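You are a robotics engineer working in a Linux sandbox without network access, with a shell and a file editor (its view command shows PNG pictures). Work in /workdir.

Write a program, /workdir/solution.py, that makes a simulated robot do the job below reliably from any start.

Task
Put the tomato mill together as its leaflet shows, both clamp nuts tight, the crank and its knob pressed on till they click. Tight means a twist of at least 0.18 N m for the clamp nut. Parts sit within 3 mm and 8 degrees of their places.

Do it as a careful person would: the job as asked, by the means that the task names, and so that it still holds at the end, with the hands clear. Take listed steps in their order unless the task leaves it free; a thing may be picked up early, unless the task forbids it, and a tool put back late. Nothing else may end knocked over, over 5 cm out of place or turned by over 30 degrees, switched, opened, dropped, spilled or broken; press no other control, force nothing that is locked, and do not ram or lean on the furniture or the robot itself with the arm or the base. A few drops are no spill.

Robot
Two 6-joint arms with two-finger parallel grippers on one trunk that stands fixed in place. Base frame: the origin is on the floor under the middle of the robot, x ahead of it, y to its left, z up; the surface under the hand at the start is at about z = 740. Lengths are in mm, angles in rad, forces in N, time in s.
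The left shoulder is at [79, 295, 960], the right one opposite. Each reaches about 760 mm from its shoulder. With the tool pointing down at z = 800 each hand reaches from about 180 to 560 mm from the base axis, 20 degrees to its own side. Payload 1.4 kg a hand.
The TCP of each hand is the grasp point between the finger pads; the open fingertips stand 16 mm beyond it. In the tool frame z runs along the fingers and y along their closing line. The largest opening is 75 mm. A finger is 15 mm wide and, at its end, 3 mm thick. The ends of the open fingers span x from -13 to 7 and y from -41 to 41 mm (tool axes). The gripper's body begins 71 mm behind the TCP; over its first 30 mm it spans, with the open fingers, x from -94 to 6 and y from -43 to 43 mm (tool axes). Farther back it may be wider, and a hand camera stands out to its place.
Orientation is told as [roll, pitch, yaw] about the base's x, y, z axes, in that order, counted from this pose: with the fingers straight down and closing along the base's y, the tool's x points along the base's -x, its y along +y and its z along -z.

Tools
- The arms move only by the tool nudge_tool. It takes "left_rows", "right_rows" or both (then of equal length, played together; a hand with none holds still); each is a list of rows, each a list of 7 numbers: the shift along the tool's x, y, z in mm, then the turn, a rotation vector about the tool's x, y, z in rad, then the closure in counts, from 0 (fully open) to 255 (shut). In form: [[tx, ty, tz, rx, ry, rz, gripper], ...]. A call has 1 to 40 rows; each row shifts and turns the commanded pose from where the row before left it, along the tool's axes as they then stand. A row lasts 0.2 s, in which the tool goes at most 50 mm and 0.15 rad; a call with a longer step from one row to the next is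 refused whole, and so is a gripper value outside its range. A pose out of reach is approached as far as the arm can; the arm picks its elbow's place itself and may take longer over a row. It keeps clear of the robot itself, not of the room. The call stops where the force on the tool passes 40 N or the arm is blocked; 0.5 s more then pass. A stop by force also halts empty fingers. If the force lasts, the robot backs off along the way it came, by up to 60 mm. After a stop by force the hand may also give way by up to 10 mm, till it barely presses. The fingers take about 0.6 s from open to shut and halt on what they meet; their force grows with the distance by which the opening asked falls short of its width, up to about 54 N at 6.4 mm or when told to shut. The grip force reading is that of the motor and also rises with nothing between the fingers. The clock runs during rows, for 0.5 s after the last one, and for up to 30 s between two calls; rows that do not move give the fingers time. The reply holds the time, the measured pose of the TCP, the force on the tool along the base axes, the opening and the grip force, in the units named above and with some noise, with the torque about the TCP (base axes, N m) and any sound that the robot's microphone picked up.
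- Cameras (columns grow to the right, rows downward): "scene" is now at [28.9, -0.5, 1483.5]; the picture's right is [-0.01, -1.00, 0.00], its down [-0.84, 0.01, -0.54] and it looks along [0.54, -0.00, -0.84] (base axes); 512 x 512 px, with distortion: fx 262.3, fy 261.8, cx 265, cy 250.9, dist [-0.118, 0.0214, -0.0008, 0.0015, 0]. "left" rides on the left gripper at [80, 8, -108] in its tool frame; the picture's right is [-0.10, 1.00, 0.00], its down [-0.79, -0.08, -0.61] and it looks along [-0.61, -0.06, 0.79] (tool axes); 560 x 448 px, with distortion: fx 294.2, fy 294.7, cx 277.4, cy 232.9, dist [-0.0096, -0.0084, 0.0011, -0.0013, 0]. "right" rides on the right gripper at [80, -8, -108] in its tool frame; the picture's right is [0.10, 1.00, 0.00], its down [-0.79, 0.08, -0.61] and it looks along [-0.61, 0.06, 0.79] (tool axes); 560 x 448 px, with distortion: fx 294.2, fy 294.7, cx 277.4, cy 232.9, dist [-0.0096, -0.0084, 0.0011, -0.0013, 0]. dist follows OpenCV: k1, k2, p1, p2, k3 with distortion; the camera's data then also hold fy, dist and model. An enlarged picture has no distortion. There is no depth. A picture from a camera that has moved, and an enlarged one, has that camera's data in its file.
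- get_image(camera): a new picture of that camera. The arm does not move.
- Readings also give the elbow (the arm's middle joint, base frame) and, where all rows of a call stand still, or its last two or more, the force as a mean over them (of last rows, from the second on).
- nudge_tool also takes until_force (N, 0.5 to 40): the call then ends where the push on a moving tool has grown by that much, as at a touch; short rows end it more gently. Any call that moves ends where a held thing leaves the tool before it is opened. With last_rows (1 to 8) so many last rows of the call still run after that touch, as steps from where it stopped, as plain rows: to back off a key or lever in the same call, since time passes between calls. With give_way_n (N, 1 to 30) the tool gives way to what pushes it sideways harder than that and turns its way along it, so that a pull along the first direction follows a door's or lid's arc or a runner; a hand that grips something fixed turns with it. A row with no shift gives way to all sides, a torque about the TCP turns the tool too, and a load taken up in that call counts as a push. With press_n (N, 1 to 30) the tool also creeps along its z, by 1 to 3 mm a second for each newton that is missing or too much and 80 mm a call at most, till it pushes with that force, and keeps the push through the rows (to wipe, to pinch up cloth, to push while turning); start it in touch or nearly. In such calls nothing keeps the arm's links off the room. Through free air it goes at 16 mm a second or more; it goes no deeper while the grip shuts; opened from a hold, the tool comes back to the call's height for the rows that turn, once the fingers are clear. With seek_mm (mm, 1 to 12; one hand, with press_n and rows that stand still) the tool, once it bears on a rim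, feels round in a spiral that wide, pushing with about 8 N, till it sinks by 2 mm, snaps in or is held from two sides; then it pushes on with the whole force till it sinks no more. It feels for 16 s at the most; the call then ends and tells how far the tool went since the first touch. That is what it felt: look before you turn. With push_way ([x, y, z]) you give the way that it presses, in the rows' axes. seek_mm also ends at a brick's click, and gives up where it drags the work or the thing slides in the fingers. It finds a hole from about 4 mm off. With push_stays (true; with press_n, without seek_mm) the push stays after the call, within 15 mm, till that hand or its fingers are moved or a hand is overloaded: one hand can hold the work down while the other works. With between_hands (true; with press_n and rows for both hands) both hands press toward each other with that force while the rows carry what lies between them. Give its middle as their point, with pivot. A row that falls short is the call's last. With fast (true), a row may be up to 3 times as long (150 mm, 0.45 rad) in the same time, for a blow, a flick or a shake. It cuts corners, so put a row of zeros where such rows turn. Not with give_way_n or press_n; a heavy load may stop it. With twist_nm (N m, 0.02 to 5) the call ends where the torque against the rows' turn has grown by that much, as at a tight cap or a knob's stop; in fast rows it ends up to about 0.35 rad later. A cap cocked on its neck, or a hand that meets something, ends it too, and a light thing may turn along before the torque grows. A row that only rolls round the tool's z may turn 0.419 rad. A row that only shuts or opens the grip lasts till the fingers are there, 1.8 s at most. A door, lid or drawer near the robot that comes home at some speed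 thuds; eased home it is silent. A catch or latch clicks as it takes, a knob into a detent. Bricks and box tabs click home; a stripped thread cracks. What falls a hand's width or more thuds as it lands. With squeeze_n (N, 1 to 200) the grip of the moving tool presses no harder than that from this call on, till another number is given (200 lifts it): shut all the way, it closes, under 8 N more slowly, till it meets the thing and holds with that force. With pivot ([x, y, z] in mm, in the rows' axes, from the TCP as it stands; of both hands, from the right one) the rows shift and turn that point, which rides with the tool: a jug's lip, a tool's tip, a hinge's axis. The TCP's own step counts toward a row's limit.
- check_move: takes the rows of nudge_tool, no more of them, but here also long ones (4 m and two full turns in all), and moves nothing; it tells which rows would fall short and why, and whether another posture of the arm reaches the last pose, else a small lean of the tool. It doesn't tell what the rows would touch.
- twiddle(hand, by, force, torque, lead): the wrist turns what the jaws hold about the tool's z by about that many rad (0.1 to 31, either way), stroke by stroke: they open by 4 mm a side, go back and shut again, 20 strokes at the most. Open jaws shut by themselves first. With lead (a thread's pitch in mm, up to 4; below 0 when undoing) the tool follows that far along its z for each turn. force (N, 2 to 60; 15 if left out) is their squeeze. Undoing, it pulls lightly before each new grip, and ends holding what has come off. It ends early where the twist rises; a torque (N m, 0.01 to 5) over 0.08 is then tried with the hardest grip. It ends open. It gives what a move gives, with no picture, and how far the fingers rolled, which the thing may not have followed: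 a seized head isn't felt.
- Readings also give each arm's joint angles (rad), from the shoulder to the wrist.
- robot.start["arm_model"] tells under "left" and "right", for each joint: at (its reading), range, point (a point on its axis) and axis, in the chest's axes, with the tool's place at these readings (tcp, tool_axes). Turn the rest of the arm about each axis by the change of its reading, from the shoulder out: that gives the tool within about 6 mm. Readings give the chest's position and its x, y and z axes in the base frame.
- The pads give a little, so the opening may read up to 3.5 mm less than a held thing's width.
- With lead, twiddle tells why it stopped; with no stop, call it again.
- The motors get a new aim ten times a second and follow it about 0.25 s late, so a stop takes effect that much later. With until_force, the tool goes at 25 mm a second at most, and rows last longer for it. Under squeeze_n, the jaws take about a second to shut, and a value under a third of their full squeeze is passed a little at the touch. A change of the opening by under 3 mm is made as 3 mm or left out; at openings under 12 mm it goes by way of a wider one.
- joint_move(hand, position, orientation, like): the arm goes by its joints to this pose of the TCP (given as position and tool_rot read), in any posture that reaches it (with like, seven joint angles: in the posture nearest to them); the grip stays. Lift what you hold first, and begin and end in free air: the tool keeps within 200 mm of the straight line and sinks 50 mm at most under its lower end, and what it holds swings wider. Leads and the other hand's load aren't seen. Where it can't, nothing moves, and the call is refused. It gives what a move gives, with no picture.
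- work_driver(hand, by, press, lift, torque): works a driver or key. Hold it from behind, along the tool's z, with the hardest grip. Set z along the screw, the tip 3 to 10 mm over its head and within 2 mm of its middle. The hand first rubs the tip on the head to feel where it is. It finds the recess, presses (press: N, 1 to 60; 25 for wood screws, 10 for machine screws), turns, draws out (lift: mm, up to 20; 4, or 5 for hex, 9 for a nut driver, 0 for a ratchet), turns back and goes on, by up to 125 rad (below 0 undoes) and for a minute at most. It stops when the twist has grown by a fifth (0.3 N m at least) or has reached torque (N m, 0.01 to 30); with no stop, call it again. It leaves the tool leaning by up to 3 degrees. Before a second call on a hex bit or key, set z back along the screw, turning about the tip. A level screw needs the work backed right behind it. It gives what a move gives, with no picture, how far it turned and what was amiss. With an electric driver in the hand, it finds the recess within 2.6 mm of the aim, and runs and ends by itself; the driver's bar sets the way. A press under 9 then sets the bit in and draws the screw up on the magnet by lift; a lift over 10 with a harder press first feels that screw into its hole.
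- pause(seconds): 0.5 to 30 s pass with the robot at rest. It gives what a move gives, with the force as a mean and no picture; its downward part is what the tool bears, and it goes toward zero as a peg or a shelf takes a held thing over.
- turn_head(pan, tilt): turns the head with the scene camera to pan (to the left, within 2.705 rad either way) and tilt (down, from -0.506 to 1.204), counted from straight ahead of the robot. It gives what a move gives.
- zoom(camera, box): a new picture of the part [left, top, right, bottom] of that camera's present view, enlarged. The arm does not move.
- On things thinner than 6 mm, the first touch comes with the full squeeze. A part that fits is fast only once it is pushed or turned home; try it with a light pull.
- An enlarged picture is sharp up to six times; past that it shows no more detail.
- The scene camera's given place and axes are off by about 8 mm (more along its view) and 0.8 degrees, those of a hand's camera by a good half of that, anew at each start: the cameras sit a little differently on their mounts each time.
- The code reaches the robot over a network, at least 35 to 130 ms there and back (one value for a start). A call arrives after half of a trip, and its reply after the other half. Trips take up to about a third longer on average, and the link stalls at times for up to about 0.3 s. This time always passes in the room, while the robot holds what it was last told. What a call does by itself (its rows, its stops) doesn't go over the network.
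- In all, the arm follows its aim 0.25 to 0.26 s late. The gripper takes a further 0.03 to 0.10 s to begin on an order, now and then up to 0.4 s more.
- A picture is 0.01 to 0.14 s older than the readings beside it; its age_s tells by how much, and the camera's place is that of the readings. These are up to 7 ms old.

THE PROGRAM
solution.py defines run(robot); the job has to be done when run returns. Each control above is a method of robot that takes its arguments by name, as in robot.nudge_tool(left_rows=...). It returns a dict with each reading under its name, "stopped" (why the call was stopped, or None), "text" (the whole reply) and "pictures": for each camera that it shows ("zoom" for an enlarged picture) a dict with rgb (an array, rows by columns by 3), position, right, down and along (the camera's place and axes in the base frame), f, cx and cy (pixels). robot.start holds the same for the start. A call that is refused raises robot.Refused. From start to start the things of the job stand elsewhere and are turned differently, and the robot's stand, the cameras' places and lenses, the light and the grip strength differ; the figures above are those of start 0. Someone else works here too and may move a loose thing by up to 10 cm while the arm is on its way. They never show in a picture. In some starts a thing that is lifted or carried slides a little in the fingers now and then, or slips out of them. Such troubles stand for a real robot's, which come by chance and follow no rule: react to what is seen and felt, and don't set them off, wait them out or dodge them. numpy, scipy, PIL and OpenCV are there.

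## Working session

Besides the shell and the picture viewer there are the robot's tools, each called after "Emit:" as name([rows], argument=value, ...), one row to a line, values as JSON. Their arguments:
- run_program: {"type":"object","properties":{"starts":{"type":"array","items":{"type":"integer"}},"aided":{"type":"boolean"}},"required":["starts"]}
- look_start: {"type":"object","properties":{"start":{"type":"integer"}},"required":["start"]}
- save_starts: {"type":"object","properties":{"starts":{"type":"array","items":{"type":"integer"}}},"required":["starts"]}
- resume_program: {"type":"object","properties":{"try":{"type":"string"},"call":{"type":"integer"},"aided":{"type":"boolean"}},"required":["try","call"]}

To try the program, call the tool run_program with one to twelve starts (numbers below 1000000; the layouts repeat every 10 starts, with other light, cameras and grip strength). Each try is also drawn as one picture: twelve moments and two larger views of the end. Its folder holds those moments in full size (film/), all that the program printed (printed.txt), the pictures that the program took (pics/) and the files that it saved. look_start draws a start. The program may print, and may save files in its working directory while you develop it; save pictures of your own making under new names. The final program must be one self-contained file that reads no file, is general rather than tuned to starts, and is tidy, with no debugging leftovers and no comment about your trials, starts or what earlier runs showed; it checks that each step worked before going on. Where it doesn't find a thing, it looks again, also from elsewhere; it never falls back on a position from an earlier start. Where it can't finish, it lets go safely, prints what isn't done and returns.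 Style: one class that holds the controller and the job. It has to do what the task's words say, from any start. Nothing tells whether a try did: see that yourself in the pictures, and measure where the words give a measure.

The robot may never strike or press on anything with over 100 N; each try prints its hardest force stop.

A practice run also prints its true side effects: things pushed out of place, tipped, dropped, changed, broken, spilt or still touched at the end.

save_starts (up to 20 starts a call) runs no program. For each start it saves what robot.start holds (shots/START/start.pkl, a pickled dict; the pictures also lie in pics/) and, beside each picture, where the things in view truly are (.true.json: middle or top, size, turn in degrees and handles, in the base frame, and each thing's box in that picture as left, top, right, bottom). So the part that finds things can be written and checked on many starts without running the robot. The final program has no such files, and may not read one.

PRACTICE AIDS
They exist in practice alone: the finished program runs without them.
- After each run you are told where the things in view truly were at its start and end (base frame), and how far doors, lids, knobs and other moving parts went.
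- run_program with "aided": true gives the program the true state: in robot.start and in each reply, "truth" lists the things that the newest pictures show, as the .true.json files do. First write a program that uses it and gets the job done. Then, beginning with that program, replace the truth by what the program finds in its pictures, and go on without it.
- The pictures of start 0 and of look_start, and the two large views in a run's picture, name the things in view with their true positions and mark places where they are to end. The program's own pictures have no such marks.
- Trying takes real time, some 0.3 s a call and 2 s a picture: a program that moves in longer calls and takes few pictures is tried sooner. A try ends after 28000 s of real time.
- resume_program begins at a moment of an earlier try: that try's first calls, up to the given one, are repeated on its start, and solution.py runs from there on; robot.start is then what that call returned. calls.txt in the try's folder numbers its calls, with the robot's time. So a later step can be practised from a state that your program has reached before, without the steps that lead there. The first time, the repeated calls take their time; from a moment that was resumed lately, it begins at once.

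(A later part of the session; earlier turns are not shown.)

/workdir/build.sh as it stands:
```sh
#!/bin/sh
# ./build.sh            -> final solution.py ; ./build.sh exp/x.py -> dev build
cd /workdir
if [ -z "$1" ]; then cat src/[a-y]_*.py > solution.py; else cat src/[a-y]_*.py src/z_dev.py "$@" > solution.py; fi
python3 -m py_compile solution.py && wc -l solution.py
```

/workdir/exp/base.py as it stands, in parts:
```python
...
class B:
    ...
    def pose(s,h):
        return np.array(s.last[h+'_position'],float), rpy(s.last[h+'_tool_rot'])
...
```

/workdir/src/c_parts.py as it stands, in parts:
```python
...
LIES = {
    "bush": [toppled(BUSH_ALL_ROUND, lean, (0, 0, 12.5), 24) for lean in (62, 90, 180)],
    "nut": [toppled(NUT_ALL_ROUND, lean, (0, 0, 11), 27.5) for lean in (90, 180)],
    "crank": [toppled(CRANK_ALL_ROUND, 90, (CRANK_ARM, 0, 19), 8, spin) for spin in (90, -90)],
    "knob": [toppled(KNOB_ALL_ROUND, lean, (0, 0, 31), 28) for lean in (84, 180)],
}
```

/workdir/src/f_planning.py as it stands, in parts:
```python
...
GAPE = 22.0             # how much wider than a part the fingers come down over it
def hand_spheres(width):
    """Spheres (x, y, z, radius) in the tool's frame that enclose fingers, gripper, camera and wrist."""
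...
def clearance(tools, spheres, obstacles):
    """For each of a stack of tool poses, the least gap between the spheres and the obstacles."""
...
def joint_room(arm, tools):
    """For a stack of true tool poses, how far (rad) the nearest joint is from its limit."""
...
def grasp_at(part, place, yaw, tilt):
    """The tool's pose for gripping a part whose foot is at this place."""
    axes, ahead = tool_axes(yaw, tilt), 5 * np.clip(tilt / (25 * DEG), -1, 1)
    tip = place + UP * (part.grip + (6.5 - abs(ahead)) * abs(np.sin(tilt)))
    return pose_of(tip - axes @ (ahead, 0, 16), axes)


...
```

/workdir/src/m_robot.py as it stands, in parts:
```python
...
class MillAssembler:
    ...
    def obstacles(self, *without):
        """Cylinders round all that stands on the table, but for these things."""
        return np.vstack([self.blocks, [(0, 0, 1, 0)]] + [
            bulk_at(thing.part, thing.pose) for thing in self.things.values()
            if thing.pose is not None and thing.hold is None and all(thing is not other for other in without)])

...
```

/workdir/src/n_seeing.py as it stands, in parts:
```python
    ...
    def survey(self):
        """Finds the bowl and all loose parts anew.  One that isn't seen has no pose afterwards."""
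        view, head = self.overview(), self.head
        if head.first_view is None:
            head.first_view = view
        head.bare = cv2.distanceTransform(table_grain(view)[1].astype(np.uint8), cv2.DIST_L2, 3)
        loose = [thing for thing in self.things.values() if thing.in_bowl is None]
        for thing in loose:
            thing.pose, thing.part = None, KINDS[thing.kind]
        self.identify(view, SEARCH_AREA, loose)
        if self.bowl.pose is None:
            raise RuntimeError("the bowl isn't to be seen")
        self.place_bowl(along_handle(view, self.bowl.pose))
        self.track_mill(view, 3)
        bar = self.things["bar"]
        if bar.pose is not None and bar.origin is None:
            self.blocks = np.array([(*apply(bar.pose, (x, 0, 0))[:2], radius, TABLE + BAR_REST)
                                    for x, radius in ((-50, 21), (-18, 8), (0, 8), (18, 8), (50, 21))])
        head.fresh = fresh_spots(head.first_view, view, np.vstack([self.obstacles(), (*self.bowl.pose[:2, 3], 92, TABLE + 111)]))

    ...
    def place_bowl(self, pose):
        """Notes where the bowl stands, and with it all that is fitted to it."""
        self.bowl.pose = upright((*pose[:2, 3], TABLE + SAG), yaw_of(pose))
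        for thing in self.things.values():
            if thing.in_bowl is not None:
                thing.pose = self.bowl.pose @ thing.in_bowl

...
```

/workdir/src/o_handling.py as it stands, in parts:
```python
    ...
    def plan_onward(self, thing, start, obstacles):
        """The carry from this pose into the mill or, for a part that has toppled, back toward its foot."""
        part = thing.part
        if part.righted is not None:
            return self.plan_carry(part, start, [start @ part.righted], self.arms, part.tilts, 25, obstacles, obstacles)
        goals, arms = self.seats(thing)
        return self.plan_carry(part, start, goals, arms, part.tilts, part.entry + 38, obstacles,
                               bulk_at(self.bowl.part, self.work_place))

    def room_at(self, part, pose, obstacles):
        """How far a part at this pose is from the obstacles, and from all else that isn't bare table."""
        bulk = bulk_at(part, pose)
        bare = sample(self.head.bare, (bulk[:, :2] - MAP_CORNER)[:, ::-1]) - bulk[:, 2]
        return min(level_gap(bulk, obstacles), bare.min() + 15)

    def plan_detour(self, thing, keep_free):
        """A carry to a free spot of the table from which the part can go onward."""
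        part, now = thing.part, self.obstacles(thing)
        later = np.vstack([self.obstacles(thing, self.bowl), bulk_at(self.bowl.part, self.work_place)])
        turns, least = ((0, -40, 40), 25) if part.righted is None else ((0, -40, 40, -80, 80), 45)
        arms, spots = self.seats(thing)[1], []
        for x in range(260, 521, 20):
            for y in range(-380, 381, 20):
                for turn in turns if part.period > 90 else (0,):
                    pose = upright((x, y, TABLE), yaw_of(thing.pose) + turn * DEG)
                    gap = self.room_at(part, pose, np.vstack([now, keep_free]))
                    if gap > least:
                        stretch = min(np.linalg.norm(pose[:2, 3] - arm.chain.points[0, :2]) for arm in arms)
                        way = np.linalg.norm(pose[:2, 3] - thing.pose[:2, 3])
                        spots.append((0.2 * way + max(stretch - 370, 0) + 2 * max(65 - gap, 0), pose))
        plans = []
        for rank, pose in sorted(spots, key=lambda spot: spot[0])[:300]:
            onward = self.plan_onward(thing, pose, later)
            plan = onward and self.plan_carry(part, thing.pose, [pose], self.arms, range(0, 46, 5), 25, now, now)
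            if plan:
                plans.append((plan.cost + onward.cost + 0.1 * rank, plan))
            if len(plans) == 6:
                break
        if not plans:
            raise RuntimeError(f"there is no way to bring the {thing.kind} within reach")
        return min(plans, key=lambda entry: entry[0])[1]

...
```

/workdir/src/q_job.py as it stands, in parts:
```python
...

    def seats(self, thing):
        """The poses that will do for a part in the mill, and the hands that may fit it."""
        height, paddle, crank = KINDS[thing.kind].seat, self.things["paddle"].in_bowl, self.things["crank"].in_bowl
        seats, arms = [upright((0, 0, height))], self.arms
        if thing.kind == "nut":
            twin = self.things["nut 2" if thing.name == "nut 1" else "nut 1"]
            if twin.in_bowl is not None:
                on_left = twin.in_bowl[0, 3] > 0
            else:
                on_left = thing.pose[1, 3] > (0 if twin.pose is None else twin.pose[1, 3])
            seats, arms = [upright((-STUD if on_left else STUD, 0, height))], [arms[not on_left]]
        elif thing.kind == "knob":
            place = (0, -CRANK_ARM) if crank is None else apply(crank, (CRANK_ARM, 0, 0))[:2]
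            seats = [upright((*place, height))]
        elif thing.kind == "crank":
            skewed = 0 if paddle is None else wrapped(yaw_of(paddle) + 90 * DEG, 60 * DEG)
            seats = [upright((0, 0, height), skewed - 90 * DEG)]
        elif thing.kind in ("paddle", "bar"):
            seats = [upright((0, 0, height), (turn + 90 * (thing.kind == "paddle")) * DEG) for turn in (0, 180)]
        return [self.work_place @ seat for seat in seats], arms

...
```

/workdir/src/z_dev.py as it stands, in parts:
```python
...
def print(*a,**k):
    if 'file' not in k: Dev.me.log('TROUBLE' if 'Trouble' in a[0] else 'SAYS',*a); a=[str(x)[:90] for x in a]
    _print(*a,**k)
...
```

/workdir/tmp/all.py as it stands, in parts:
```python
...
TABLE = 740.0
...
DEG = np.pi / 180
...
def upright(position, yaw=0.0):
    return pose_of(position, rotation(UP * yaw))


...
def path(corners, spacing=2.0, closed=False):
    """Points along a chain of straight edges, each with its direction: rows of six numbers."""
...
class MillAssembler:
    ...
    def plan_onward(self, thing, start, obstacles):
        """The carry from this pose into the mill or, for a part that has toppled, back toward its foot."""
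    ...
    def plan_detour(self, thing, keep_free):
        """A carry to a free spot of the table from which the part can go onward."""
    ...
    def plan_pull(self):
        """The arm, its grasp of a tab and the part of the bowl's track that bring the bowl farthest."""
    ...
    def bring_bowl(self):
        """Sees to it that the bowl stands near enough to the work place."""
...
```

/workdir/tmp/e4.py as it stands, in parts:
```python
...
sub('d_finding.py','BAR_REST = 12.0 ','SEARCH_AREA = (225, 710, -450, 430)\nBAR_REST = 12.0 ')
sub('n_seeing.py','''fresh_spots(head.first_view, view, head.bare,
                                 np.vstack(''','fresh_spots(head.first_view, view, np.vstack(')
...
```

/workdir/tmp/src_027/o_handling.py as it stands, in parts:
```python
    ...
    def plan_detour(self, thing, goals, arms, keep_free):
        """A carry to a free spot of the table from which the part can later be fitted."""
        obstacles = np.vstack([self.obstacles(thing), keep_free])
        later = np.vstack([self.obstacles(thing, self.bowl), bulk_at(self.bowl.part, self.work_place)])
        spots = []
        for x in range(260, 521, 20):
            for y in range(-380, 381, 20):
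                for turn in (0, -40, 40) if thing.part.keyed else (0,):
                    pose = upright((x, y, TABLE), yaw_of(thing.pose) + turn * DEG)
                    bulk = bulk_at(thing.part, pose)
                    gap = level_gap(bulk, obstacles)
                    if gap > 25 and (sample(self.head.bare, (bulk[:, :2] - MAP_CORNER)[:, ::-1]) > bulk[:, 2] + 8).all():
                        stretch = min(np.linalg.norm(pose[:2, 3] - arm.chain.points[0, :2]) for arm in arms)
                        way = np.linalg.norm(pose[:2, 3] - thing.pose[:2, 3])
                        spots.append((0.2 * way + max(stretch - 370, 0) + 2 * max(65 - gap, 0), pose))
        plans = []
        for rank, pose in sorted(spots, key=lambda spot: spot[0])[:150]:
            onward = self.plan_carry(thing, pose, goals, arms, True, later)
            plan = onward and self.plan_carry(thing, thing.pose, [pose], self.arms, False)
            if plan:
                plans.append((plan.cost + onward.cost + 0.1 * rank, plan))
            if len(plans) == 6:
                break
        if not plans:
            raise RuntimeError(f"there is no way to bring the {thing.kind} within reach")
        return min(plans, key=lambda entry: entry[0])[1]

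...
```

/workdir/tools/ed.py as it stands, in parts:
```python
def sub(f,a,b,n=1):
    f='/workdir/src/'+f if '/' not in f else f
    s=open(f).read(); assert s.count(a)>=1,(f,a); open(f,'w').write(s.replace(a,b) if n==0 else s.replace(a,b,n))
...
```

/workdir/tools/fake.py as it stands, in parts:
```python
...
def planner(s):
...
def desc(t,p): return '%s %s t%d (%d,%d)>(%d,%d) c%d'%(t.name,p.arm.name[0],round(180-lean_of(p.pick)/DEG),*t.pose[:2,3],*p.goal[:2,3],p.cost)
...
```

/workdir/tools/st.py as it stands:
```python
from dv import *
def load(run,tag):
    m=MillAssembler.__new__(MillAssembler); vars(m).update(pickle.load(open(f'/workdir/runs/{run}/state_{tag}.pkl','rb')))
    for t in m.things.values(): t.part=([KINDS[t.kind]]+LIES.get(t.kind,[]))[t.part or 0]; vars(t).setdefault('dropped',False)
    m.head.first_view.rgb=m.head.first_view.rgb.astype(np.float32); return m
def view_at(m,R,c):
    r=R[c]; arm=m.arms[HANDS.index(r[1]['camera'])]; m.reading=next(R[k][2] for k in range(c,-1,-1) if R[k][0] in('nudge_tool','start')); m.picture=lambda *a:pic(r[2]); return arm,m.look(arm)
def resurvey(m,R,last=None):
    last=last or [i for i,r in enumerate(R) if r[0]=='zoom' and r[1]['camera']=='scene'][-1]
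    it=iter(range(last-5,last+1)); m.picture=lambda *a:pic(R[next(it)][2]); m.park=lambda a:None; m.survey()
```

```bash
cd /workdir && cat src/p_fitting.py src/z_dev.py
```

```text
    # ------------------------------------------------------------ setting a part into the mill

    def over_seat(self, thing, height=0.0):
        """The tool's pose that has the held part this high above its seat."""
        return raised(self.bowl.pose @ thing.seat, height) @ inverse(thing.hold)

    def height(self, arm):
        return (self.tool(arm) @ arm.held.hold - self.bowl.pose @ arm.held.seat)[2, 3]

    def seat_view(self, arm):
        """A close view of the held part together with its seat."""
        thing = arm.held
        around = apply(self.bowl.pose @ thing.seat, ring(20, 0)[:, :3])
        return self.close_up(arm, np.vstack([self.extent(thing, self.tool(arm) @ thing.hold), around]))

    def hover(self, arm):
        """Brings the held part over its seat, and measures both in one picture."""
        thing, part = arm.held, arm.held.part
        self.travel(arm, self.over_seat(thing, part.entry + 38))
        wide = self.look(arm)
        if thing.kind == "bar":     # it hides both studs from the hand, so the head tells how the bowl is turned
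            self.track_mill(self.head_view(self.extent(self.bowl, self.bowl.pose)))
        self.track_mill(wide, turn=0 if thing.kind == "bar" else 5)
        view = self.seat_view(arm)
        if not self.check_hold(arm, view):
            raise RuntimeError(f"the {thing.kind} doesn't sit in the fingers as it should")
        mouth, into_bowl = apply(self.bowl.pose @ thing.seat, UP * part.entry), inverse(self.bowl.pose)
        if part.peg:
            fit = self.line_up(view, [self.things[part.peg]], mouth, 3, within=16)
            if fit.share > 0.45:
                thing.seat = into_bowl @ fit.change @ self.bowl.pose @ thing.seat
        for guide in (self.things[name] for name in part.guides):
            fit = self.line_up(view, [guide], mouth, 3)
            if fit.share > 0.35:
                self.note_in_bowl(guide, fit.change @ guide.pose)

    def take_aim(self, arm):
        """Corrects where the seat lies under the part, by what still shows beside it.

        For a part that keeps catching, it aims a little to another side each time.
        """
        thing, seat = arm.held, (self.bowl.pose @ arm.held.seat)[:3, 3]
        if thing.part.guides:
            fit = self.line_up(self.seat_view(arm), [self.things[name] for name in thing.part.guides], seat, 3.5)
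        else:
            fit = self.line_up(self.look(arm), [other for other in self.mill() if other is not thing], seat, 3.5)
        if fit.share > 0.3:
            aside = rotation(UP * 2.4 * thing.catches)[:, 0] * 1.5 * (thing.catches > 1)
            self.place_bowl(shifted(fit.change @ self.bowl.pose, aside))

    def sink(self, arm):
        """Lowers the part in small steps, keeping it over its seat, until it bears on something."""
        thing, part = arm.held, arm.held.part
        for _ in range(30):
            height, pressure = self.height(arm), -self.lag(arm)[2]
            if pressure > 7 or height < -6:
                return
            if thing.kind == "bush" and height < 17:
                thing.seat[:2, 3] = self.things["bar"].in_bowl[:2, 3]
            miss = step_between(self.tool(arm) @ thing.hold, self.bowl.pose @ thing.seat)
            free = height > part.entry - 0.5 or thing.kind == "bar" and height > 17
            step = np.clip(miss, -3 * FREE_LAG, 3 * FREE_LAG) * (0.6 if free else 0.4) * (1, 1, 0, 0.4, 0.4, 1)
            if height > part.entry - 3 or free and height < 22:
                step[2] = -2 if np.linalg.norm(miss[:2]) < 0.9 or not free else -0.6
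            else:
                step[2] = -min(5, 9 - pressure)
            self.nudge(arm, [step])

    def stir(self, arm):
        """Leans the part lightly on what it has caught on and pushes it round a spiral.  Tells if it has dropped."""
        thing, caught = arm.held, self.height(arm)
        base, turn = self.over_seat(thing, caught), (0.8 if thing.kind == "bar" else 4) * DEG
        down, vigour = thing.part.weight - 3, 1.4 if thing.kind in ("bar", "nut") else 1.0
        for laps in (0, 2, 4) if caught > thing.part.loose + 3 else (0,):
            self.send(arm, [self.pushing(arm, displaced(base, np.r_[0, 0, 0, 0, 0, force * turn * np.sin(1.5 * angle)]),
                                         (force * np.cos(angle), force * np.sin(angle), down))
                            for angle in (laps * 8 + np.arange(16)) * 45 * DEG for force in [0.4 + 0.04 * vigour * angle]]
                      + [self.pushing(arm, base, (0, 0, down))])
            if self.height(arm) < caught - 2:
                break
        dropped = self.height(arm) < caught - 2
        self.send(arm, [self.posture(arm, self.over_seat(thing, self.height(arm) - 3))])
        return dropped

    def lower(self, arm):
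        """Works the held part down as far as it slides by itself.  Tells if that is far enough."""
        thing, before = arm.held, arm.held.catches
        for _ in range(8):
            self.sink(arm)
            if self.height(arm) > thing.part.loose + 1.5 and self.stir(arm):
                continue
            if self.height(arm) < thing.part.loose + 3:
                return self.height(arm) > -6
            thing.catches += 1
            if thing.catches == before + 3:
                break
            self.send(arm, [self.posture(arm, self.over_seat(thing, self.height(arm) + rise)) for rise in (4, 9)])
            self.take_aim(arm)
        return False

    def set_in(self, arm):
        """Brings the held part onto its seat; where it catches, draws it out and measures anew."""
        thing = arm.held
        if thing.part.seat < 100:
            self.travel(arm, drawn_in(arm, self.over_seat(thing, 150 - thing.part.seat)))
            self.track_mill(self.look(arm))
        for _ in range(3):
            self.hover(arm)
            self.glide(arm, self.over_seat(thing, thing.part.entry + 11))
            self.glide(arm, self.over_seat(thing, thing.part.entry + 4), 6)
            self.take_aim(arm)
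            if self.lower(arm):
                return
            self.lift(arm, thing.part.entry + 15 - self.height(arm))
        raise RuntimeError(f"the {thing.kind} won't go down to its seat")

    def note_in_bowl(self, thing, pose):
        thing.in_bowl = inverse(self.bowl.pose) @ pose
        self.place_bowl(self.bowl.pose)

    def inspect(self, arm, thing):
        """Makes sure that a part which has been let go shows in its seat."""
        self.note_in_bowl(thing, upright((self.bowl.pose @ thing.seat)[:3, 3], yaw_of(thing.pose)))
        self.lift(arm, 15)
        view = self.look(arm)
        self.track_mill(view)
        fit = self.spot(view, thing, 6, 9)
        if fit.share < 0.3 or np.linalg.norm(fit.pose[:2, 3] - thing.pose[:2, 3]) > (8 if thing.kind == "knob" else 3.5):
            thing.in_bowl, thing.dropped = None, True
            raise RuntimeError(f"the {thing.kind} doesn't show in its seat")
        self.note_in_bowl(thing, fit.pose)

    # ------------------------------------------------------------ the clamp nuts

    def steady_bowl(self, arm):
        """Holds the bowl by the tab on this arm's side."""
        grasp = self.bowl.pose @ tab_grasp(-arm.side, 35 * DEG)
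        self.set_fingers(arm, 50)
        self.travel(arm, grasp @ pose_of((0, 0, -45)))
        self.glide(arm, grasp)
        self.settle(arm, grasp)
        self.set_fingers(arm, 0, squeeze_n=25)
        if not self.grips(arm, self.bowl):
            raise RuntimeError("the fingers missed the bowl's tab")

    def release_bowl(self, arm):
        self.ease_off(arm)
        self.set_fingers(arm, 50, squeeze_n=200)
        self.glide(arm, self.tool(arm) @ pose_of((0, 0, -45)))

    def roll(self, arm):
        """How far the tool is turned from facing straight out from the shoulder."""
        tool = self.tool(arm)
        away = tool[:3, 3] - arm.chain.points[0]
        return wrapped(yaw_of(tool) + np.pi - np.arctan2(away[1], away[0]))

    def screw_down(self, arm, nut):
        """Turns the gripped nut down its stud, stroke by stroke, until two strokes in a row end at the full twist."""
        self.nudge(arm, [(0, 0, -3 - self.lag(arm)[2], 0, 0, 0)])
        self.steady_bowl(self.other(arm))
        stops = 0
        for _ in range(20):
            before = self.roll(arm)
            stops = 0 if self.twist(arm, -STROKE - before, twist_nm=NUT_TWIST, fast=3 < nut.turned < 28) else stops + 1
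            nut.turned += before - self.roll(arm)
            gap = max(nut.part.loose - PITCH * nut.turned / (2 * np.pi), 0)
            self.ease_off(arm)
            if stops >= 2 and gap < 1.5:
                self.release_bowl(self.other(arm))
                return
            self.set_fingers(arm, 42)
            back = STROKE - self.roll(arm)
            self.twist(arm, min(back, 45 * DEG) if stops else back, fast=True)
            self.trim_aim(arm)
            place = apply(self.bowl.pose @ nut.seat, UP * (gap + 1.5))
            self.settle(arm, grasp_at(nut.part, place, yaw_of(self.tool(arm)) + np.pi, 0), 1.5, 2)
            self.set_fingers(arm, 0)
            if not self.grips(arm, nut):
                raise RuntimeError("the fingers missed the nut")
        raise RuntimeError("the nut doesn't come tight")

    # ------------------------------------------------------------ the push fits

    def press_home(self, arm, thing):
        """Pushes straight down, harder and harder, until the part clicks."""
        start, trim, heard = self.tool(arm), np.zeros(3), False
        way = -UP - 0.08 * self.bowl.pose[:3, :2] @ thing.seat[:2, 3] / CRANK_ARM     # to between the bowl's legs
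        for force in (6, 10, 13, 16, 19, 22, 25, 28, 28):
            self.send(arm, [self.pushing(arm, pose_of(self.tool(arm)[:3, 3], start[:3, :3]), force * way + trim)] * 3)
            if heard:
                break
            heard = any(word in str(self.reading.get("heard")) for word in ("snap", "click"))
            thing.clicked |= heard
            trim += 0.3 * (force * way + self.read(arm, "mean force"))
        self.ease_off(arm)
        if not thing.clicked:
            raise RuntimeError(f"the {thing.kind} doesn't click home")

import pickle, time, sys
np.set_printoptions(precision=2, suppress=True, linewidth=220)
class Recorder:
    def __init__(s, robot):
        s.r=robot; s.start=robot.start; s.Refused=robot.Refused; s.f=open('rec.pkl','wb'); s.n=0; s.put('start',{},robot.start)
    def put(s,name,kw,rep):
        rep=dict(rep); rep['pictures']={k:dict(v,rgb=cv2.imencode('.png',np.asarray(v['rgb']),[cv2.IMWRITE_PNG_COMPRESSION,1])[1]) for k,v in rep.get('pictures',{}).items()}
        pickle.dump((name,kw,rep),s.f); s.f.flush()
    def __getattr__(s,name):
        def call(**kw):
            rep=getattr(s.r,name)(**kw); s.n+=1; s.put(name,kw,rep); s.last=rep; return rep
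        return call
class NoFn(pickle.Pickler):
    def reducer_override(s,o): return (int,()) if getattr(o,'__name__','')=='<lambda>' else NotImplemented
D6=np.array([1,1,1,57.3,57.3,57.3])
def fmt(v,p=1): return '['+' '.join('%.*f'%(p,x) for x in np.ravel(v))+']'
def ps(T): return 'None' if T is None else fmt(T[:3,3])+' y%.1f l%.1f'%(yaw_of(T)/DEG,lean_of(T)/DEG)
_print=print
def print(*a,**k):
    if 'file' not in k: Dev.me.log('TROUBLE' if 'Trouble' in a[0] else 'SAYS',*a); a=[str(x)[:90] for x in a]
    _print(*a,**k)
class Dev(MillAssembler):
    def __init__(s,robot):
        s.attach(robot); super().__init__(s.robot)
    def attach(s,robot):
        s.robot=Recorder(robot); Dev.lf=open('log.txt','w'); Dev.ff=open('fits.pkl','wb'); Dev.me=s; Dev.t0=time.time()
    def log(s,*a):
        print('%d t%.0f r%.0f'%(s.robot.n,s.reading['time_s'],time.time()-Dev.t0),*a,file=Dev.lf,flush=True)
    def dump(s,tag):
        for v in [s.head.first_view,s.head.lens]+[getattr(a,'lens',None) for a in s.arms]:
            if v is not None: v.cache={}
        P=[t.part for t in s.things.values()]
        for t in s.things.values(): t.part=[p is t.part for p in [KINDS[t.kind]]+LIES.get(t.kind,[])+[t.part]].index(True)
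        v=s.head.first_view; keep=v.rgb; v.rgb=keep.astype(np.float16)
        f=open(f'state_{tag}.pkl','wb'); NoFn(f).dump({k:v for k,v in vars(s).items() if k not in('robot',)}); f.close(); s.log('STATE',tag,'call',s.robot.n); v.rgb=keep
        for t,p in zip(s.things.values(),P): t.part=p
    @classmethod
    def load(c,robot,run,tag):
        s=c.__new__(c); s.attach(robot); vars(s).update(pickle.load(open(f'/workdir/runs/{run}/state_{tag}.pkl','rb')))
        for t in s.things.values(): t.part=([KINDS[t.kind]]+LIES.get(t.kind,[]))[t.part or 0]; vars(t).setdefault('dropped',False); vars(t).setdefault('catches',0)
        s.head.first_view.rgb=s.head.first_view.rgb.astype(np.float32); return s
    def truth(s,*names):
        T=s.robot.get_image(camera='scene').get('truth',[])
        s.log('TRUTH',*['%s %s y%d t%d z%s;'%(t['name'].split()[-1],fmt(t['centre'][:2],0),t['yaw'],t['tilt'],fmt(t['foot_top_z'],0)) for t in T if t['name'].split()[-1] in (names or KINDS)])
    def state(s,arm,tag=''):
        T=s.tool(arm); A=s.tool(arm,arm.aim); r=s.reading
        extra={k:v for k,v in r.items() if not k.startswith(('left','right','chest','head')) and k not in('text','time_s','pictures','truth','arm_model') and v}
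        s.log(' ',tag,arm.name[0],ps(T@pose_of(axes=FINGERS_DOWN)),'lag',fmt(step_between(T,A)*D6),'F',fmt(s.read(arm,'ft_force')),'M',fmt(s.read(arm,'moment'),2),'Fm',fmt(r.get(arm.name+'_mean force',[])),'w',s.width(arm),extra or '')
    def send(s,arm,postures,**o):
        try: return super().send(arm,postures,**o)
        finally: s.state(arm,'mv%d'%len(postures))
    def set_fingers(s,arm,w,**o):
        super().set_fingers(arm,w,**o); s.state(arm,'grip')
    def look(s,arm,box=None):
        v=super().look(arm,box); v.call=s.robot.n; return v
    def survey(s,*a,**k):
        super().survey(*a,**k); s.log('SURVEY',*[f'{t.name} {ps(t.pose)};' for t in s.things.values()],'fresh',*[fmt(p[:2],0) for p in s.head.fresh])
    def identify(s,view,area,things,however=False):
        Dev.mute=True; super().identify(view,area,things,however); Dev.mute=False
        if however:
            t=things[0]; s.log('FOUND',t.name,fmt(area,0),ps(t.pose),'lie %.0f'%(lean_of(t.part.form.lie)/DEG),sorted(Dev.found,reverse=True)[:5])
            if t.pose is not None: refine(view,t.part.form,t.pose,[.01]*3+[0]*3)
        Dev.found.clear()
    mute=False; found=[]
    def learn(s,arm,view,*a):
        r=super().learn(arm,view,*a); x=s.sightings[-1] if r else None
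        s.log('  learn',r and (len(x.pixels),round(x.miss,2),fmt(x.play*D6,2))); return r
    def pick(s,thing,plan):
        s.log('PICK',thing.name,plan.arm.name,ps(thing.pose),'tool',ps(plan.pick@pose_of(axes=FINGERS_DOWN)),'goal',ps(plan.goal),'cost %.1f'%plan.cost); return super().pick(thing,plan)
    def take_aim(s,arm):
        b=s.bowl.pose; super().take_aim(arm); s.log('  AIM change',fmt((s.bowl.pose-b)[:2,3],2),'height %.1f'%s.height(arm))
    def miss(s,arm):
        t=arm.held; return 'miss '+fmt(step_between(s.tool(arm)@t.hold,s.bowl.pose@t.seat)*D6)
    def sink(s,arm):
        super().sink(arm); s.log('  SUNK',arm.held.name,'height %.1f'%s.height(arm),s.miss(arm))
    def stir(s,arm):
        n=s.robot.n; r=super().stir(arm); s.log('  STIR',s.robot.n-n-1,r,'height %.1f'%s.height(arm)); return r
    def inspect(s,arm,t):
        super().inspect(arm,t)
        s.log('IN BOWL',t.name,ps(t.in_bowl),'seat',ps(t.seat),'turned %.1f'%t.turned)
    def head_view(s,p):
        v=super().head_view(p); v.call=s.robot.n; v.tool=None; return v
    def pull_bowl(s):
        s.log('PULL from',ps(s.bowl.pose)); super().pull_bowl(); s.log('PULL to',ps(s.bowl.pose))
    def recover(s):
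        s.truth(); s.dump('rec%d'%s.robot.n); super().recover()
    def fit(s,t):
        super().fit(t); s.truth('bowl',t.kind); s.dump(t.name.replace(' ',''))
    def check_hold(s,arm,view,*a,**k):
        h=arm.held.hold; r=super().check_hold(arm,view,*a,**k); s.log('  hold change',fmt(step_between(h,arm.held.hold)*D6,2)); return r
_find=find
def find(view,name,part,area,height=TABLE):
    r=list(_find(view,name,part,area,height))
    if r: Dev.found.append((round(float(max(s for s,_ in r)),2),round(lean_of(part.form.lie)/DEG+height-TABLE)))
    return r
_refine=refine
def refine(view,form,pose,spread,covers=(),slack=1.0):
    r=_refine(view,form,pose,spread,covers,slack)
    name=next((k for k,p in KINDS.items() if p.form is form),None) or sys._getframe(2).f_code.co_name
    if not Dev.mute and hasattr(view,'call') and sys._getframe(1).f_code.co_name!='true_mount':
        px=project(view,outline(form,r.pose,view.pose[:3,3],covers)[0])
        pickle.dump(dict(call=view.call,name=name,px=px,pose=r.pose,cam=view.pose,share=r.share,by=sys._getframe(1).f_code.co_name,tool=view.tool,things={t.name:t.pose for t in Dev.me.things.values()}),Dev.ff); Dev.ff.flush()
        Dev.me.log('  fit',name,ps(r.pose),'share %.2f n%d'%(r.share,r.count))
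    return r
```

```bash
cd /workdir && for s in 0 1 2 3 4 5 6 7 8 9; do python3 tools/fake.py $s 2>&1 | tail -1 | cut -c1-420; done
```

```text
0 3s nut 1 r t15 (367,111)>(320,-200) c6; bush l t10 (421,-44)>(340,340) c5; disc r t10 (446,-146)>(520,-160) c4; PULL l t15 33/33; |; disc:r15 c6; paddle:r45 c19; bar:r10 c8; bush:l15 c6; nut 1:r0 c12; nut 2:l0 c15; crank:l0 c17; knob:l10 c4
AttributeError: 'NoneType' object has no attribute 'arm'
2 3s nut 1 r t0 (309,-75)>(300,-200) c0; bush l t5 (378,-44)>(300,160) c2; PULL r t10 19/34; PULL l t10 15/15; |; disc:r15 c6; paddle:r25 c10; bar:r10 c8; bush:l15 c6; nut 1:r0 c12; nut 2:l0 c19; crank l t25 (593,147)>(340,340) c13; crank:l15 c8; knob:l10 c4
3 4s disc l t15 (356,-114)>(320,300) c6; bush l t0 (392,41)>(300,160) c2; nut 1 r t0 (420,-17)>(280,-180) c8; PULL l t30 32/32; |; disc:l15 c6; paddle:r40 c16; bar:r10 c8; bush:l15 c6; nut 1:r0 c12; nut 2:l0 c12; crank:l15 c9; knob:l10 c4
4 2s nut 2 r t0 (329,-12)>(440,-280) c0; bush l t0 (362,132)>(320,180) c0; PULL l t15 33/33; |; disc:r15 c6; paddle:r20 c9; bar:r25 c15; bush:l15 c6; nut 1:l0 c27; nut 2:r0 c12; crank:l15 c14; knob:l10 c4
5 3s nut 1 r t30 (426,-23)>(360,-220) c12; PULL l t20 32/32; |; disc:r15 c6; paddle:r40 c17; bar:r10 c8; bush:l15 c6; nut 1:r0 c12; nut 2:l0 c21; crank:l15 c21; knob:l10 c4
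6 3s knob l t0 (361,38)>(340,260) c0; bush r t0 (374,-96)>(440,-220) c3; PULL l t35 32/32; |; disc:r15 c6; paddle:r20 c8; bar:r10 c8; bush:r15 c6; nut 1:l0 c12; nut 2:l0 c14; crank:l15 c13; knob:l10 c4
7 3s bush l t0 (330,104)>(300,180) c1; disc r t0 (460,-149)>(320,-200) c0; PULL l t10 32/32; |; disc:r15 c6; paddle:r30 c14; bar:r10 c8; bush:l15 c6; nut 1 l t30 (645,276)>(340,380) c13; nut 1:l0 c12; nut 2:l0 c28; crank:l15 c13; knob:l10 c4
8 3s nut 1 l t0 (349,98)>(340,200) c0; bush l t0 (367,46)>(340,300) c4; nut 2 r t0 (382,-113)>(420,-200) c4; PULL l t15 29/29; |; disc:r15 c6; paddle:r40 c16; bar:r10 c8; bush:l15 c6; nut 1:l0 c12; nut 2:r0 c12; crank:l15 c19; knob:r10 c11
9 3s disc r t0 (343,-8)>(320,-220) c0; PULL l t20 32/32; |; disc:r15 c6; paddle:r10 c4; bar:r10 c8; bush:l15 c19; nut 1 l t10 (339,222)>(300,-140) c5; nut 1:r0 c16; nut 2 l t25 (624,254)>(340,260) c11; nut 2:l0 c12; crank:l0 c16; knob r t30 (622,-160)>(420,-220) c12; knob:r10 c4
```

```bash
cd /workdir && cat > tmp/w1.py <<'E'
import sys; sys.path.insert(0,'tools')
from fake import *
m=planner(1); o=[]
def pick(t,p): print(desc(t,p)); t.pose=p.goal; return False
def pull():
    a,g,t=m.plan_pull(); m.place_bowl(t[-1])
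m.pick=pick; m.put_down=m.survey=lambda *a:None; m.pull_bowl=pull; m.bring_bowl()
print({t.name:t.pose[:2,3].round().tolist() for t in m.things.values()})
for t in list(m.things.values())[1:]:
    for k in range(4):
        p=m.plan_onward(t,t.pose,m.obstacles(t))
        if p: break
        pick(t,m.plan_detour(t,np.zeros((0,4))))
    print(t.name,p and p.cost)
    if p: t.pose=p.goal
E
python3 tmp/w1.py
```

```text
disc r t0 (353,-139)>(340,-240) c1
knob l t0 (360,104)>(340,320) c0
bush r t0 (405,-15)>(300,-140) c0
{'bowl': [400.0, 0.0], 'disc': [340.0, -240.0], 'paddle': [538.0, -247.0], 'bar': [568.0, -345.0], 'bush': [300.0, -140.0], 'nut 1': [656.0, 172.0], 'nut 2': [446.0, 154.0], 'crank': [382.0, 217.0], 'knob': [340.0, 320.0]}
disc 6.455025913780499
paddle 7.731353855257528
bar 8.943375460027157
bush 6.48183243763239
nut 1 l t35 (656,172)>(300,140) c20
nut 1 r t10 (300,140)>(300,-180) c5
nut 1 13.369723218077567
nut 2 12.411958995617374
crank 6.842573679850679
knob 4.712007072911698
```

```bash
cd /workdir && cat tools/ed.py && python3 - <<'E'
import sys; sys.path.insert(0,'tools')
from ed import *
sub('src/q_job.py','''    def seats(self, thing):
        """The poses that will do for a part in the mill, and the hands that may fit it."""''','''    def seats(self, thing, start):
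        """The poses in the mill that will do for a part that comes from this one, and the hands that may fit it."""''')
sub('src/q_job.py','on_left = thing.pose[1, 3] >','on_left = start[1, 3] >')
sub('src/o_handling.py','goals, arms = self.seats(thing)','goals, arms = self.seats(thing, start)')
sub('src/o_handling.py','arms, spots = self.seats(thing)[1], []','spots = []')
sub('src/o_handling.py','''                        stretch = min(np.linalg.norm(pose[:2, 3] - arm.chain.points[0, :2]) for arm in arms)''','''                        arms = self.seats(thing, pose)[1]
                        stretch = min(np.linalg.norm(pose[:2, 3] - arm.chain.points[0, :2]) for arm in arms)''')
E
cat > tmp/w2.py <<'E'
import sys; sys.path.insert(0,'tools')
from st import *
m=load('029_start57','ready'); t=m.things['bush']
print({t.name:t.pose[:2,3].round().tolist() for t in m.things.values()})
part=LIES['bush'][1]; t.part=part
now=m.obstacles(t)
for yaw in (0,45,90):
  print('yaw',yaw)
  for x in range(260,521,40):
    s=''
    for y in range(380,-381,-40):
        pose=upright((x,y,TABLE),yaw*DEG); r=m.room_at(part,pose,now); on=m.plan_onward(t,pose,now); fr=m.plan_onward(t,pose,np.array([[0,0,1,0.]]))
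        s+='%4d%s%s'%(r,'O' if on else '.','F' if fr else '.')
    print(x,s)
E
python3 tmp/w2.py
```

```text
def sub(f,a,b,n=1):
    f='/workdir/src/'+f if '/' not in f else f
    s=open(f).read(); assert s.count(a)>=1,(f,a); open(f,'w').write(s.replace(a,b) if n==0 else s.replace(a,b,n))
def between(f,a,b,new):
    f='/workdir/src/'+f if '/' not in f else f
    s=open(f).read(); i=s.index(a); j=s.index(b,i) if b else len(s); open(f,'w').write(s[:i]+new+s[j:])
{'bowl': [402.0, 6.0], 'disc': [302.0, -200.0], 'paddle': [598.0, -127.0], 'bar': [508.0, -254.0], 'bush': [328.0, 112.0], 'nut 1': [571.0, 269.0], 'nut 2': [641.0, 292.0], 'crank': [434.0, 318.0], 'knob': [370.0, 241.0]}
yaw 0
260  144.. 119..  98..  87..  86..  71..  54..  50..  52..  29..  26..  29..  42..   7.. -14.. -14..   8..  12..  12..  12..
300  106..  91..  63..  48..  48..  53..  16..  12..  14..   6..   8..  12..  34..  -5.. -44.. -43..  -4..  12..  12..  12..
340   67..  70..  36..   9..  10..  34..  12..   8.. -11.. -10.. -10..  -6..  17..   5.. -24.. -24..   5..  12..  12..  12..
380   29..  32..  25..  -8..  -5..  33..   7..  -8.. -11..  12..   5.. -12..   1..  14..  14..  11..   8..  12..  12..  12..
420   12..   0..  -2..  12..  22..  45..   9.. -10..  -9..  12..   8.. -11.. -19..  15..  33..  -6.. -15..  12..  12..  12..
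460   12..   6.. -10..  14..  49..  34..  12..   6.. -11.. -11.. -11.. -10..  12..  13..  33..  -6.. -20..  12..  12..  12..
500   12..  12..  -9..   8..  46..  38..  12..  12..   5.. -13..  -3..  11..  12..  15..  37..   0.. -16..  12..  12..  12..
yaw 45
260  137.. 118..  95..  82..  82..  71..  49..  46..  47..  25..  19..  30..  42..   7.. -19.. -13..  14..  12..  12..  12..
300   99..  91..  62..  42..  43..  53..  16..  12..  11..   0..   4..  12..  33..  -6.. -44.. -41..  -3..  12..  12..  12..
340   61OF  68OF  36OF   5.F  12.F  38.F  12.F   8.F -11.F -11.F -10.F  -5..  22..   4.. -23.F -21.F   6.F  12.F  12.F  12OF
380   22OF  30OF  25.F  -9.F  -5.F  33.F   7.F -10.F -11.F  12.F   6.F -12.F   0..  13..  13..   9..   9.F  12.F  12.F  12OF
420   12..   0..   3.F  12.F  25.F  45.F   8.F -10.F  -9.F  12.F   8.F -12.. -15..  17..  31..  -7.. -15..  12..  12.F  12OF
460   12..   4.. -11..  18..  54..  33..  12.F   6.F -11.. -11.. -12.. -11..  12..  14..  31..  -8.. -21..  12..  12..  12..
500   12..  12..  -9..   7..  46..  36..  12..  12..   6.. -15..  -2..  12..  12..  14..  36..   0.. -15..  12..  12..  12..
yaw 90
260  137.. 117..  95..  82..  79..  69..  49..  43..  47..  26..  19..  24..  40..   5.. -19.. -19..  10..  12..  12..  12..
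300   98OF  89OF  61.F  42.F  41.F  52.F  14.F  12.F  11.F   0..   0..  12.F  34.F  -5.F -45.F -37.F   2.F  12OF  12OF  12OF
340   60.F  64OF  34OF   6.F   7.F  40.F  12.F   6.F -11.. -11.. -10.. -12..  16.F   3.F -21.F -21.F   8.F  12OF  12OF  12OF
380   22.F  26OF  24OF -10.F   0.F  39.F   5.F -15.F  -9..  12..   4.. -10..  -5.F  16.F  16.F   8.F   3.F  12OF  12OF  12OF
420   12OF  -2OF   0.F  13.F  25.F  43.F   7.F  -9.. -12..  12..   7.. -12.. -15..  17.F  32.F  -7.F -11.F  12OF  12OF  12OF
460   12OF   4.F -12.F  16.F  54.F  34.F  12..   4.. -11.. -11.. -10..  -7..  12..  19..  32.F  -7.F -17.F  12OF  12OF  12OF
500   12OF  12OF  -7.F  12.F  52.F  36..  14..  12..   7.. -12..   0..  12..  12..  21..  37..   0.F -18.F  12OF  12OF  12OF
```

```bash
cd /workdir && cat > tmp/w2.py <<'E'
import sys; sys.path.insert(0,'tools')
from st import *
m=load('029_start57','ready'); t=m.things['bush']
part=LIES['bush'][1]; t.part=part
now=m.obstacles(t); sp=hand_spheres(part.width+GAPE)
for yaw in (0,45,90,135):
  start=upright(t.pose[:3,3],yaw*DEG)
  for arm in m.arms:
    s=''
    for tilt in range(0,46,15):
        grasps = np.array([grasp_at(part, np.zeros(3), y * DEG, tilt * DEG) for y in (0,180)])
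        s+=' | %s %s'%(joint_room(arm,start@grasps).round(2),clearance(start@grasps,sp,now).round())
    print(yaw,arm.name,s)
E
python3 tmp/w2.py
```

```text
0 left  | [ 0.84 -0.47] [-26. -11.] | [ 0.79 -0.59] [-17.  -8.] | [ 0.57 -0.71] [-11. -19.] | [ 0.38 -0.85] [-35. -28.]
0 right  | [-0.09 -0.11] [-26. -11.] | [ 0.34 -0.21] [-17.  -8.] | [ 0.61 -0.54] [-11. -19.] | [ 0.77 -0.54] [-35. -28.]
45 left  | [0.62 0.36] [-10. -10.] | [0.49 0.21] [-10. -10.] | [0.34 0.04] [ -9. -11.] | [ 0.14 -0.19] [-17. -11.]
45 right  | [-0.54 -0.96] [-10. -10.] | [ 0.41 -0.98] [-10. -10.] | [ 0.86 -1.02] [ -9. -11.] | [ 1.03 -1.06] [-17. -11.]
90 left  | [-0.18  0.86] [ -4. -27.] | [-0.32  0.81] [-30. -21.] | [-0.48  0.65] [-32. -11.] | [-0.65  0.53] [-27.  -3.]
90 right  | [-0.4  -0.53] [ -4. -27.] | [ 0.39 -0.59] [-30. -21.] | [ 0.78 -0.69] [-32. -11.] | [ 0.97 -0.79] [-27.  -3.]
135 left  | [-1.07  0.82] [  5. -24.] | [-1.09  0.78] [  1. -18.] | [-1.12  0.49] [-14.  -7.] | [-1.14  0.23] [-24. -17.]
135 right  | [0.13 0.29] [  5. -24.] | [0.28 0.2 ] [  1. -18.] | [ 0.35 -0.03] [-14.  -7.] | [ 0.36 -0.54] [-24. -17.]
```

```bash
cd /workdir && cat exp/full.py exp/quick.py tools/t && cat src/d_finding.py
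```

```text
def run(robot):
    import traceback
    m=Dev(robot)
    try: m.assemble()
    except Exception: m.log(traceback.format_exc()); print('EXC',traceback.format_exc()[-150:])
    m.truth(); m.dump('end')
class Quick(Dev):
    def screw_down(s,arm,nut):
        nut.turned=max(nut.turned,0.1); s.twist(arm,-1.0); nut.seat=raised(nut.seat,6)
def run(robot):
    import traceback
    m=Quick(robot)
    try: m.assemble()
    except Exception: m.log(traceback.format_exc()); print('EXC',traceback.format_exc()[-90:])
    m.truth(); m.dump('end')
#!/usr/bin/env python3
# tools/t RUN : very compact summary
import sys,glob,re
for d in sorted(glob.glob(f'/workdir/runs/{sys.argv[1]}*')):
    o=[]
    for l in open(d+'/log.txt'):
        w=l.split()
        if len(w)<4: continue
        if w[3]=='PICK': o.append('| %s %s%s'%(w[0],w[4],re.search(r' (l)eft| (r)ight',l).group(0)[1].upper()))
        elif w[3]=='SUNK': o.append('%.0f'%float(re.search(r'height (\S+)',l).group(1)))
        elif w[3]=='STIR': o.append('s'+w[4]+('+' if w[5]=='True' else '-'))
        elif w[3]=='PULL' and w[4]=='from': o.append('| %s PULL'%w[0])
        elif w[3]=='IN': o.append('ok'+(' %s'%w[-1] if float(w[-1])>1 else ''))
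        elif w[3]=='TROUBLE': o.append('!!%s %s!!'%(w[0],'SLIP' if 'left the tool' in l else ' '.join(w[5:])[:50]))
        elif 'torque grew' in l: o.append('T')
        elif "'heard'" in l and 'left the tool' not in l: o.append(re.search(r"'heard': '([^']*)",l).group(1))
        elif w[3]=='STATE' and w[4]=='end': o.append('END %s %s'%(w[1],w[2]))
    print(d.split('/')[-1],' '.join(o))


# ---------------------------------------------------------------- finding the parts

SEARCH_AREA = (225, 710, -450, 430)
BAR_REST = 12.0     # the bar lies on two wooden blocks


def candidates(view, form, height, area, count, turns=(0.0,)):
    """The poses within the area (x0, x1, y0, y1) at which an outline meets the most edges."""
    x0, x1, y0, y1 = area
    places, scores = [], []
    for x in np.arange(x0 + 45, x1 + 45, 90):
        for y in np.arange(y0 + 45, y1 + 45, 90):
            shifts, by_turn = zip(*(match_grid(view, form, upright((x, y, height), turn), 45, 1.5) for turn in turns))
            places.append(np.c_[shifts[0] + (x, y), np.take(turns, np.argmax(by_turn, 0))])
            scores.append(np.max(by_turn, 0))
    places, scores = np.vstack(places), np.concatenate(scores)
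    for _ in range(count):
        x, y, turn = places[scores.argmax()]
        scores[np.abs(places[:, :2] - (x, y)).max(1) < 8] = -np.inf
        yield upright((x, y, height), turn)


def colour_at(view, pose, points):
    return np.median(sample(view.rgb, project(view, apply(pose, points[:, :3]))), 0)


def colours_fit(view, name, part, pose):
    """Tells the small round parts from each other and from the food on the white board."""
    if name not in ("nut", "knob", "bush"):
        return True
    if part.righted is not None:
        return (redness(colour_at(view, pose, ring(6, part.height / 2))) > 0.11) != (name == "bush")
    top, middle = (colour_at(view, pose, ring(radius, part.height)) for radius in (8.5, 1))
    if (redness(top) > 0.11) == (name == "bush") or (middle[0] < 0.65 * top[0]) == (name == "knob"):
        return False
    if "table" not in view.cache:
        view.cache["table"] = np.median(view.rgb[view.clear > 0.5][::7])
    return name != "knob" or colour_at(view, pose, ring(26, 0)).mean() < 1.5 * view.cache["table"]


def turns_within(part, degrees):
    """The turns to try for a part whose own turn is known to so many degrees; a nut's never is."""
    degrees = min(degrees if part.period > 90 else 180, part.period / 2)
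    return np.arange(-degrees, degrees + 1, 1.5) * DEG


def find(view, name, part, area, height=TABLE):
    """Likely poses of a part that rests at this height within the area, as (score, pose)."""
    lying = part.righted is not None and part.period
    turns = np.arange(0, 360, 6 if name == "crank" else 15) * DEG if lying else [90 * DEG]
    for pose in candidates(view, part.core, height, area, 4 if name in ("bowl", "disc") else 25, turns):
        if colours_fit(view, name, part, pose):
            pose, _ = best_match(view, part.form, pose, 2.5, turns_within(part, 9 if lying else 180))
            pose = refine(view, part.form, pose, [2, 2, 0, 0, 0, 3 * DEG * bool(part.period)], slack=1.5).pose
            score = best_match(view, part.form, pose, 0)[1]
            if score > part.plain:
                yield score, pose


def fresh_spots(before, now, obstacles):
    """Places of the table where something lies that wasn't there before, and that is none of the obstacles."""
    old, new = (np.log(sample(blurred(view.rgb, 1.5), project(view, MAP_POINTS)) + 20) for view in (before, now))
    sharp = np.hypot(*np.gradient(new, axis=(0, 1))).max(2) > 0.04
    within = ((MAP_POINTS[..., :2] > SEARCH_AREA[::2]) & (MAP_POINTS[..., :2] < SEARCH_AREA[1::2])).all(2)
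    fresh = cv2.dilate((sharp & within & (np.abs(new - old).max(2) > 0.15)).astype(np.float32), np.ones((3, 3)))
    for x, y, radius, top in obstacles[obstacles[:, 3] > TABLE]:
        ends = (on_level(now, project(now, [(x, y, TABLE), (x, y, top)]), TABLE)[:, :2] - MAP_CORNER)[:, ::-1]
        cv2.line(fresh, *ends.round().astype(int).tolist(), 0, int(2.2 * radius) + 6)
    fresh, spots = blurred(fresh, 7), []
    while fresh.max() > 0.2 and len(spots) < 6:
        i, j = np.unravel_index(fresh.argmax(), fresh.shape)
        spots.append(MAP_POINTS[i, j])
        cv2.circle(fresh, (int(j), int(i)), 45, 0, -1)
    return spots


def along_handle(view, pose):
    """The bowl's pose, turned so that its y axis points along the red handle."""
    def stands_out(turned):
        left, middle, right = redness(sample(view.rgb, project(view, apply(turned, lines)))).mean(1)
        return middle - max(left, right)

    lines = np.array([path([(x, 115, 108), (x, 180, 108)])[:, :3] for x in (-14, 0, 14)])
    return max((upright(pose[:3, 3], yaw * DEG) for yaw in range(360)), key=stands_out)
```

```bash
cd /workdir && python3 - <<'E'
import sys; sys.path.insert(0,'tools')
from ed import *
sub('n_seeing.py','''            head.first_view = view
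''','''            head.first_view = view
        head.first_view.pose = view.pose
''')
E
./build.sh exp/full.py
```

```text
1944 solution.py
```

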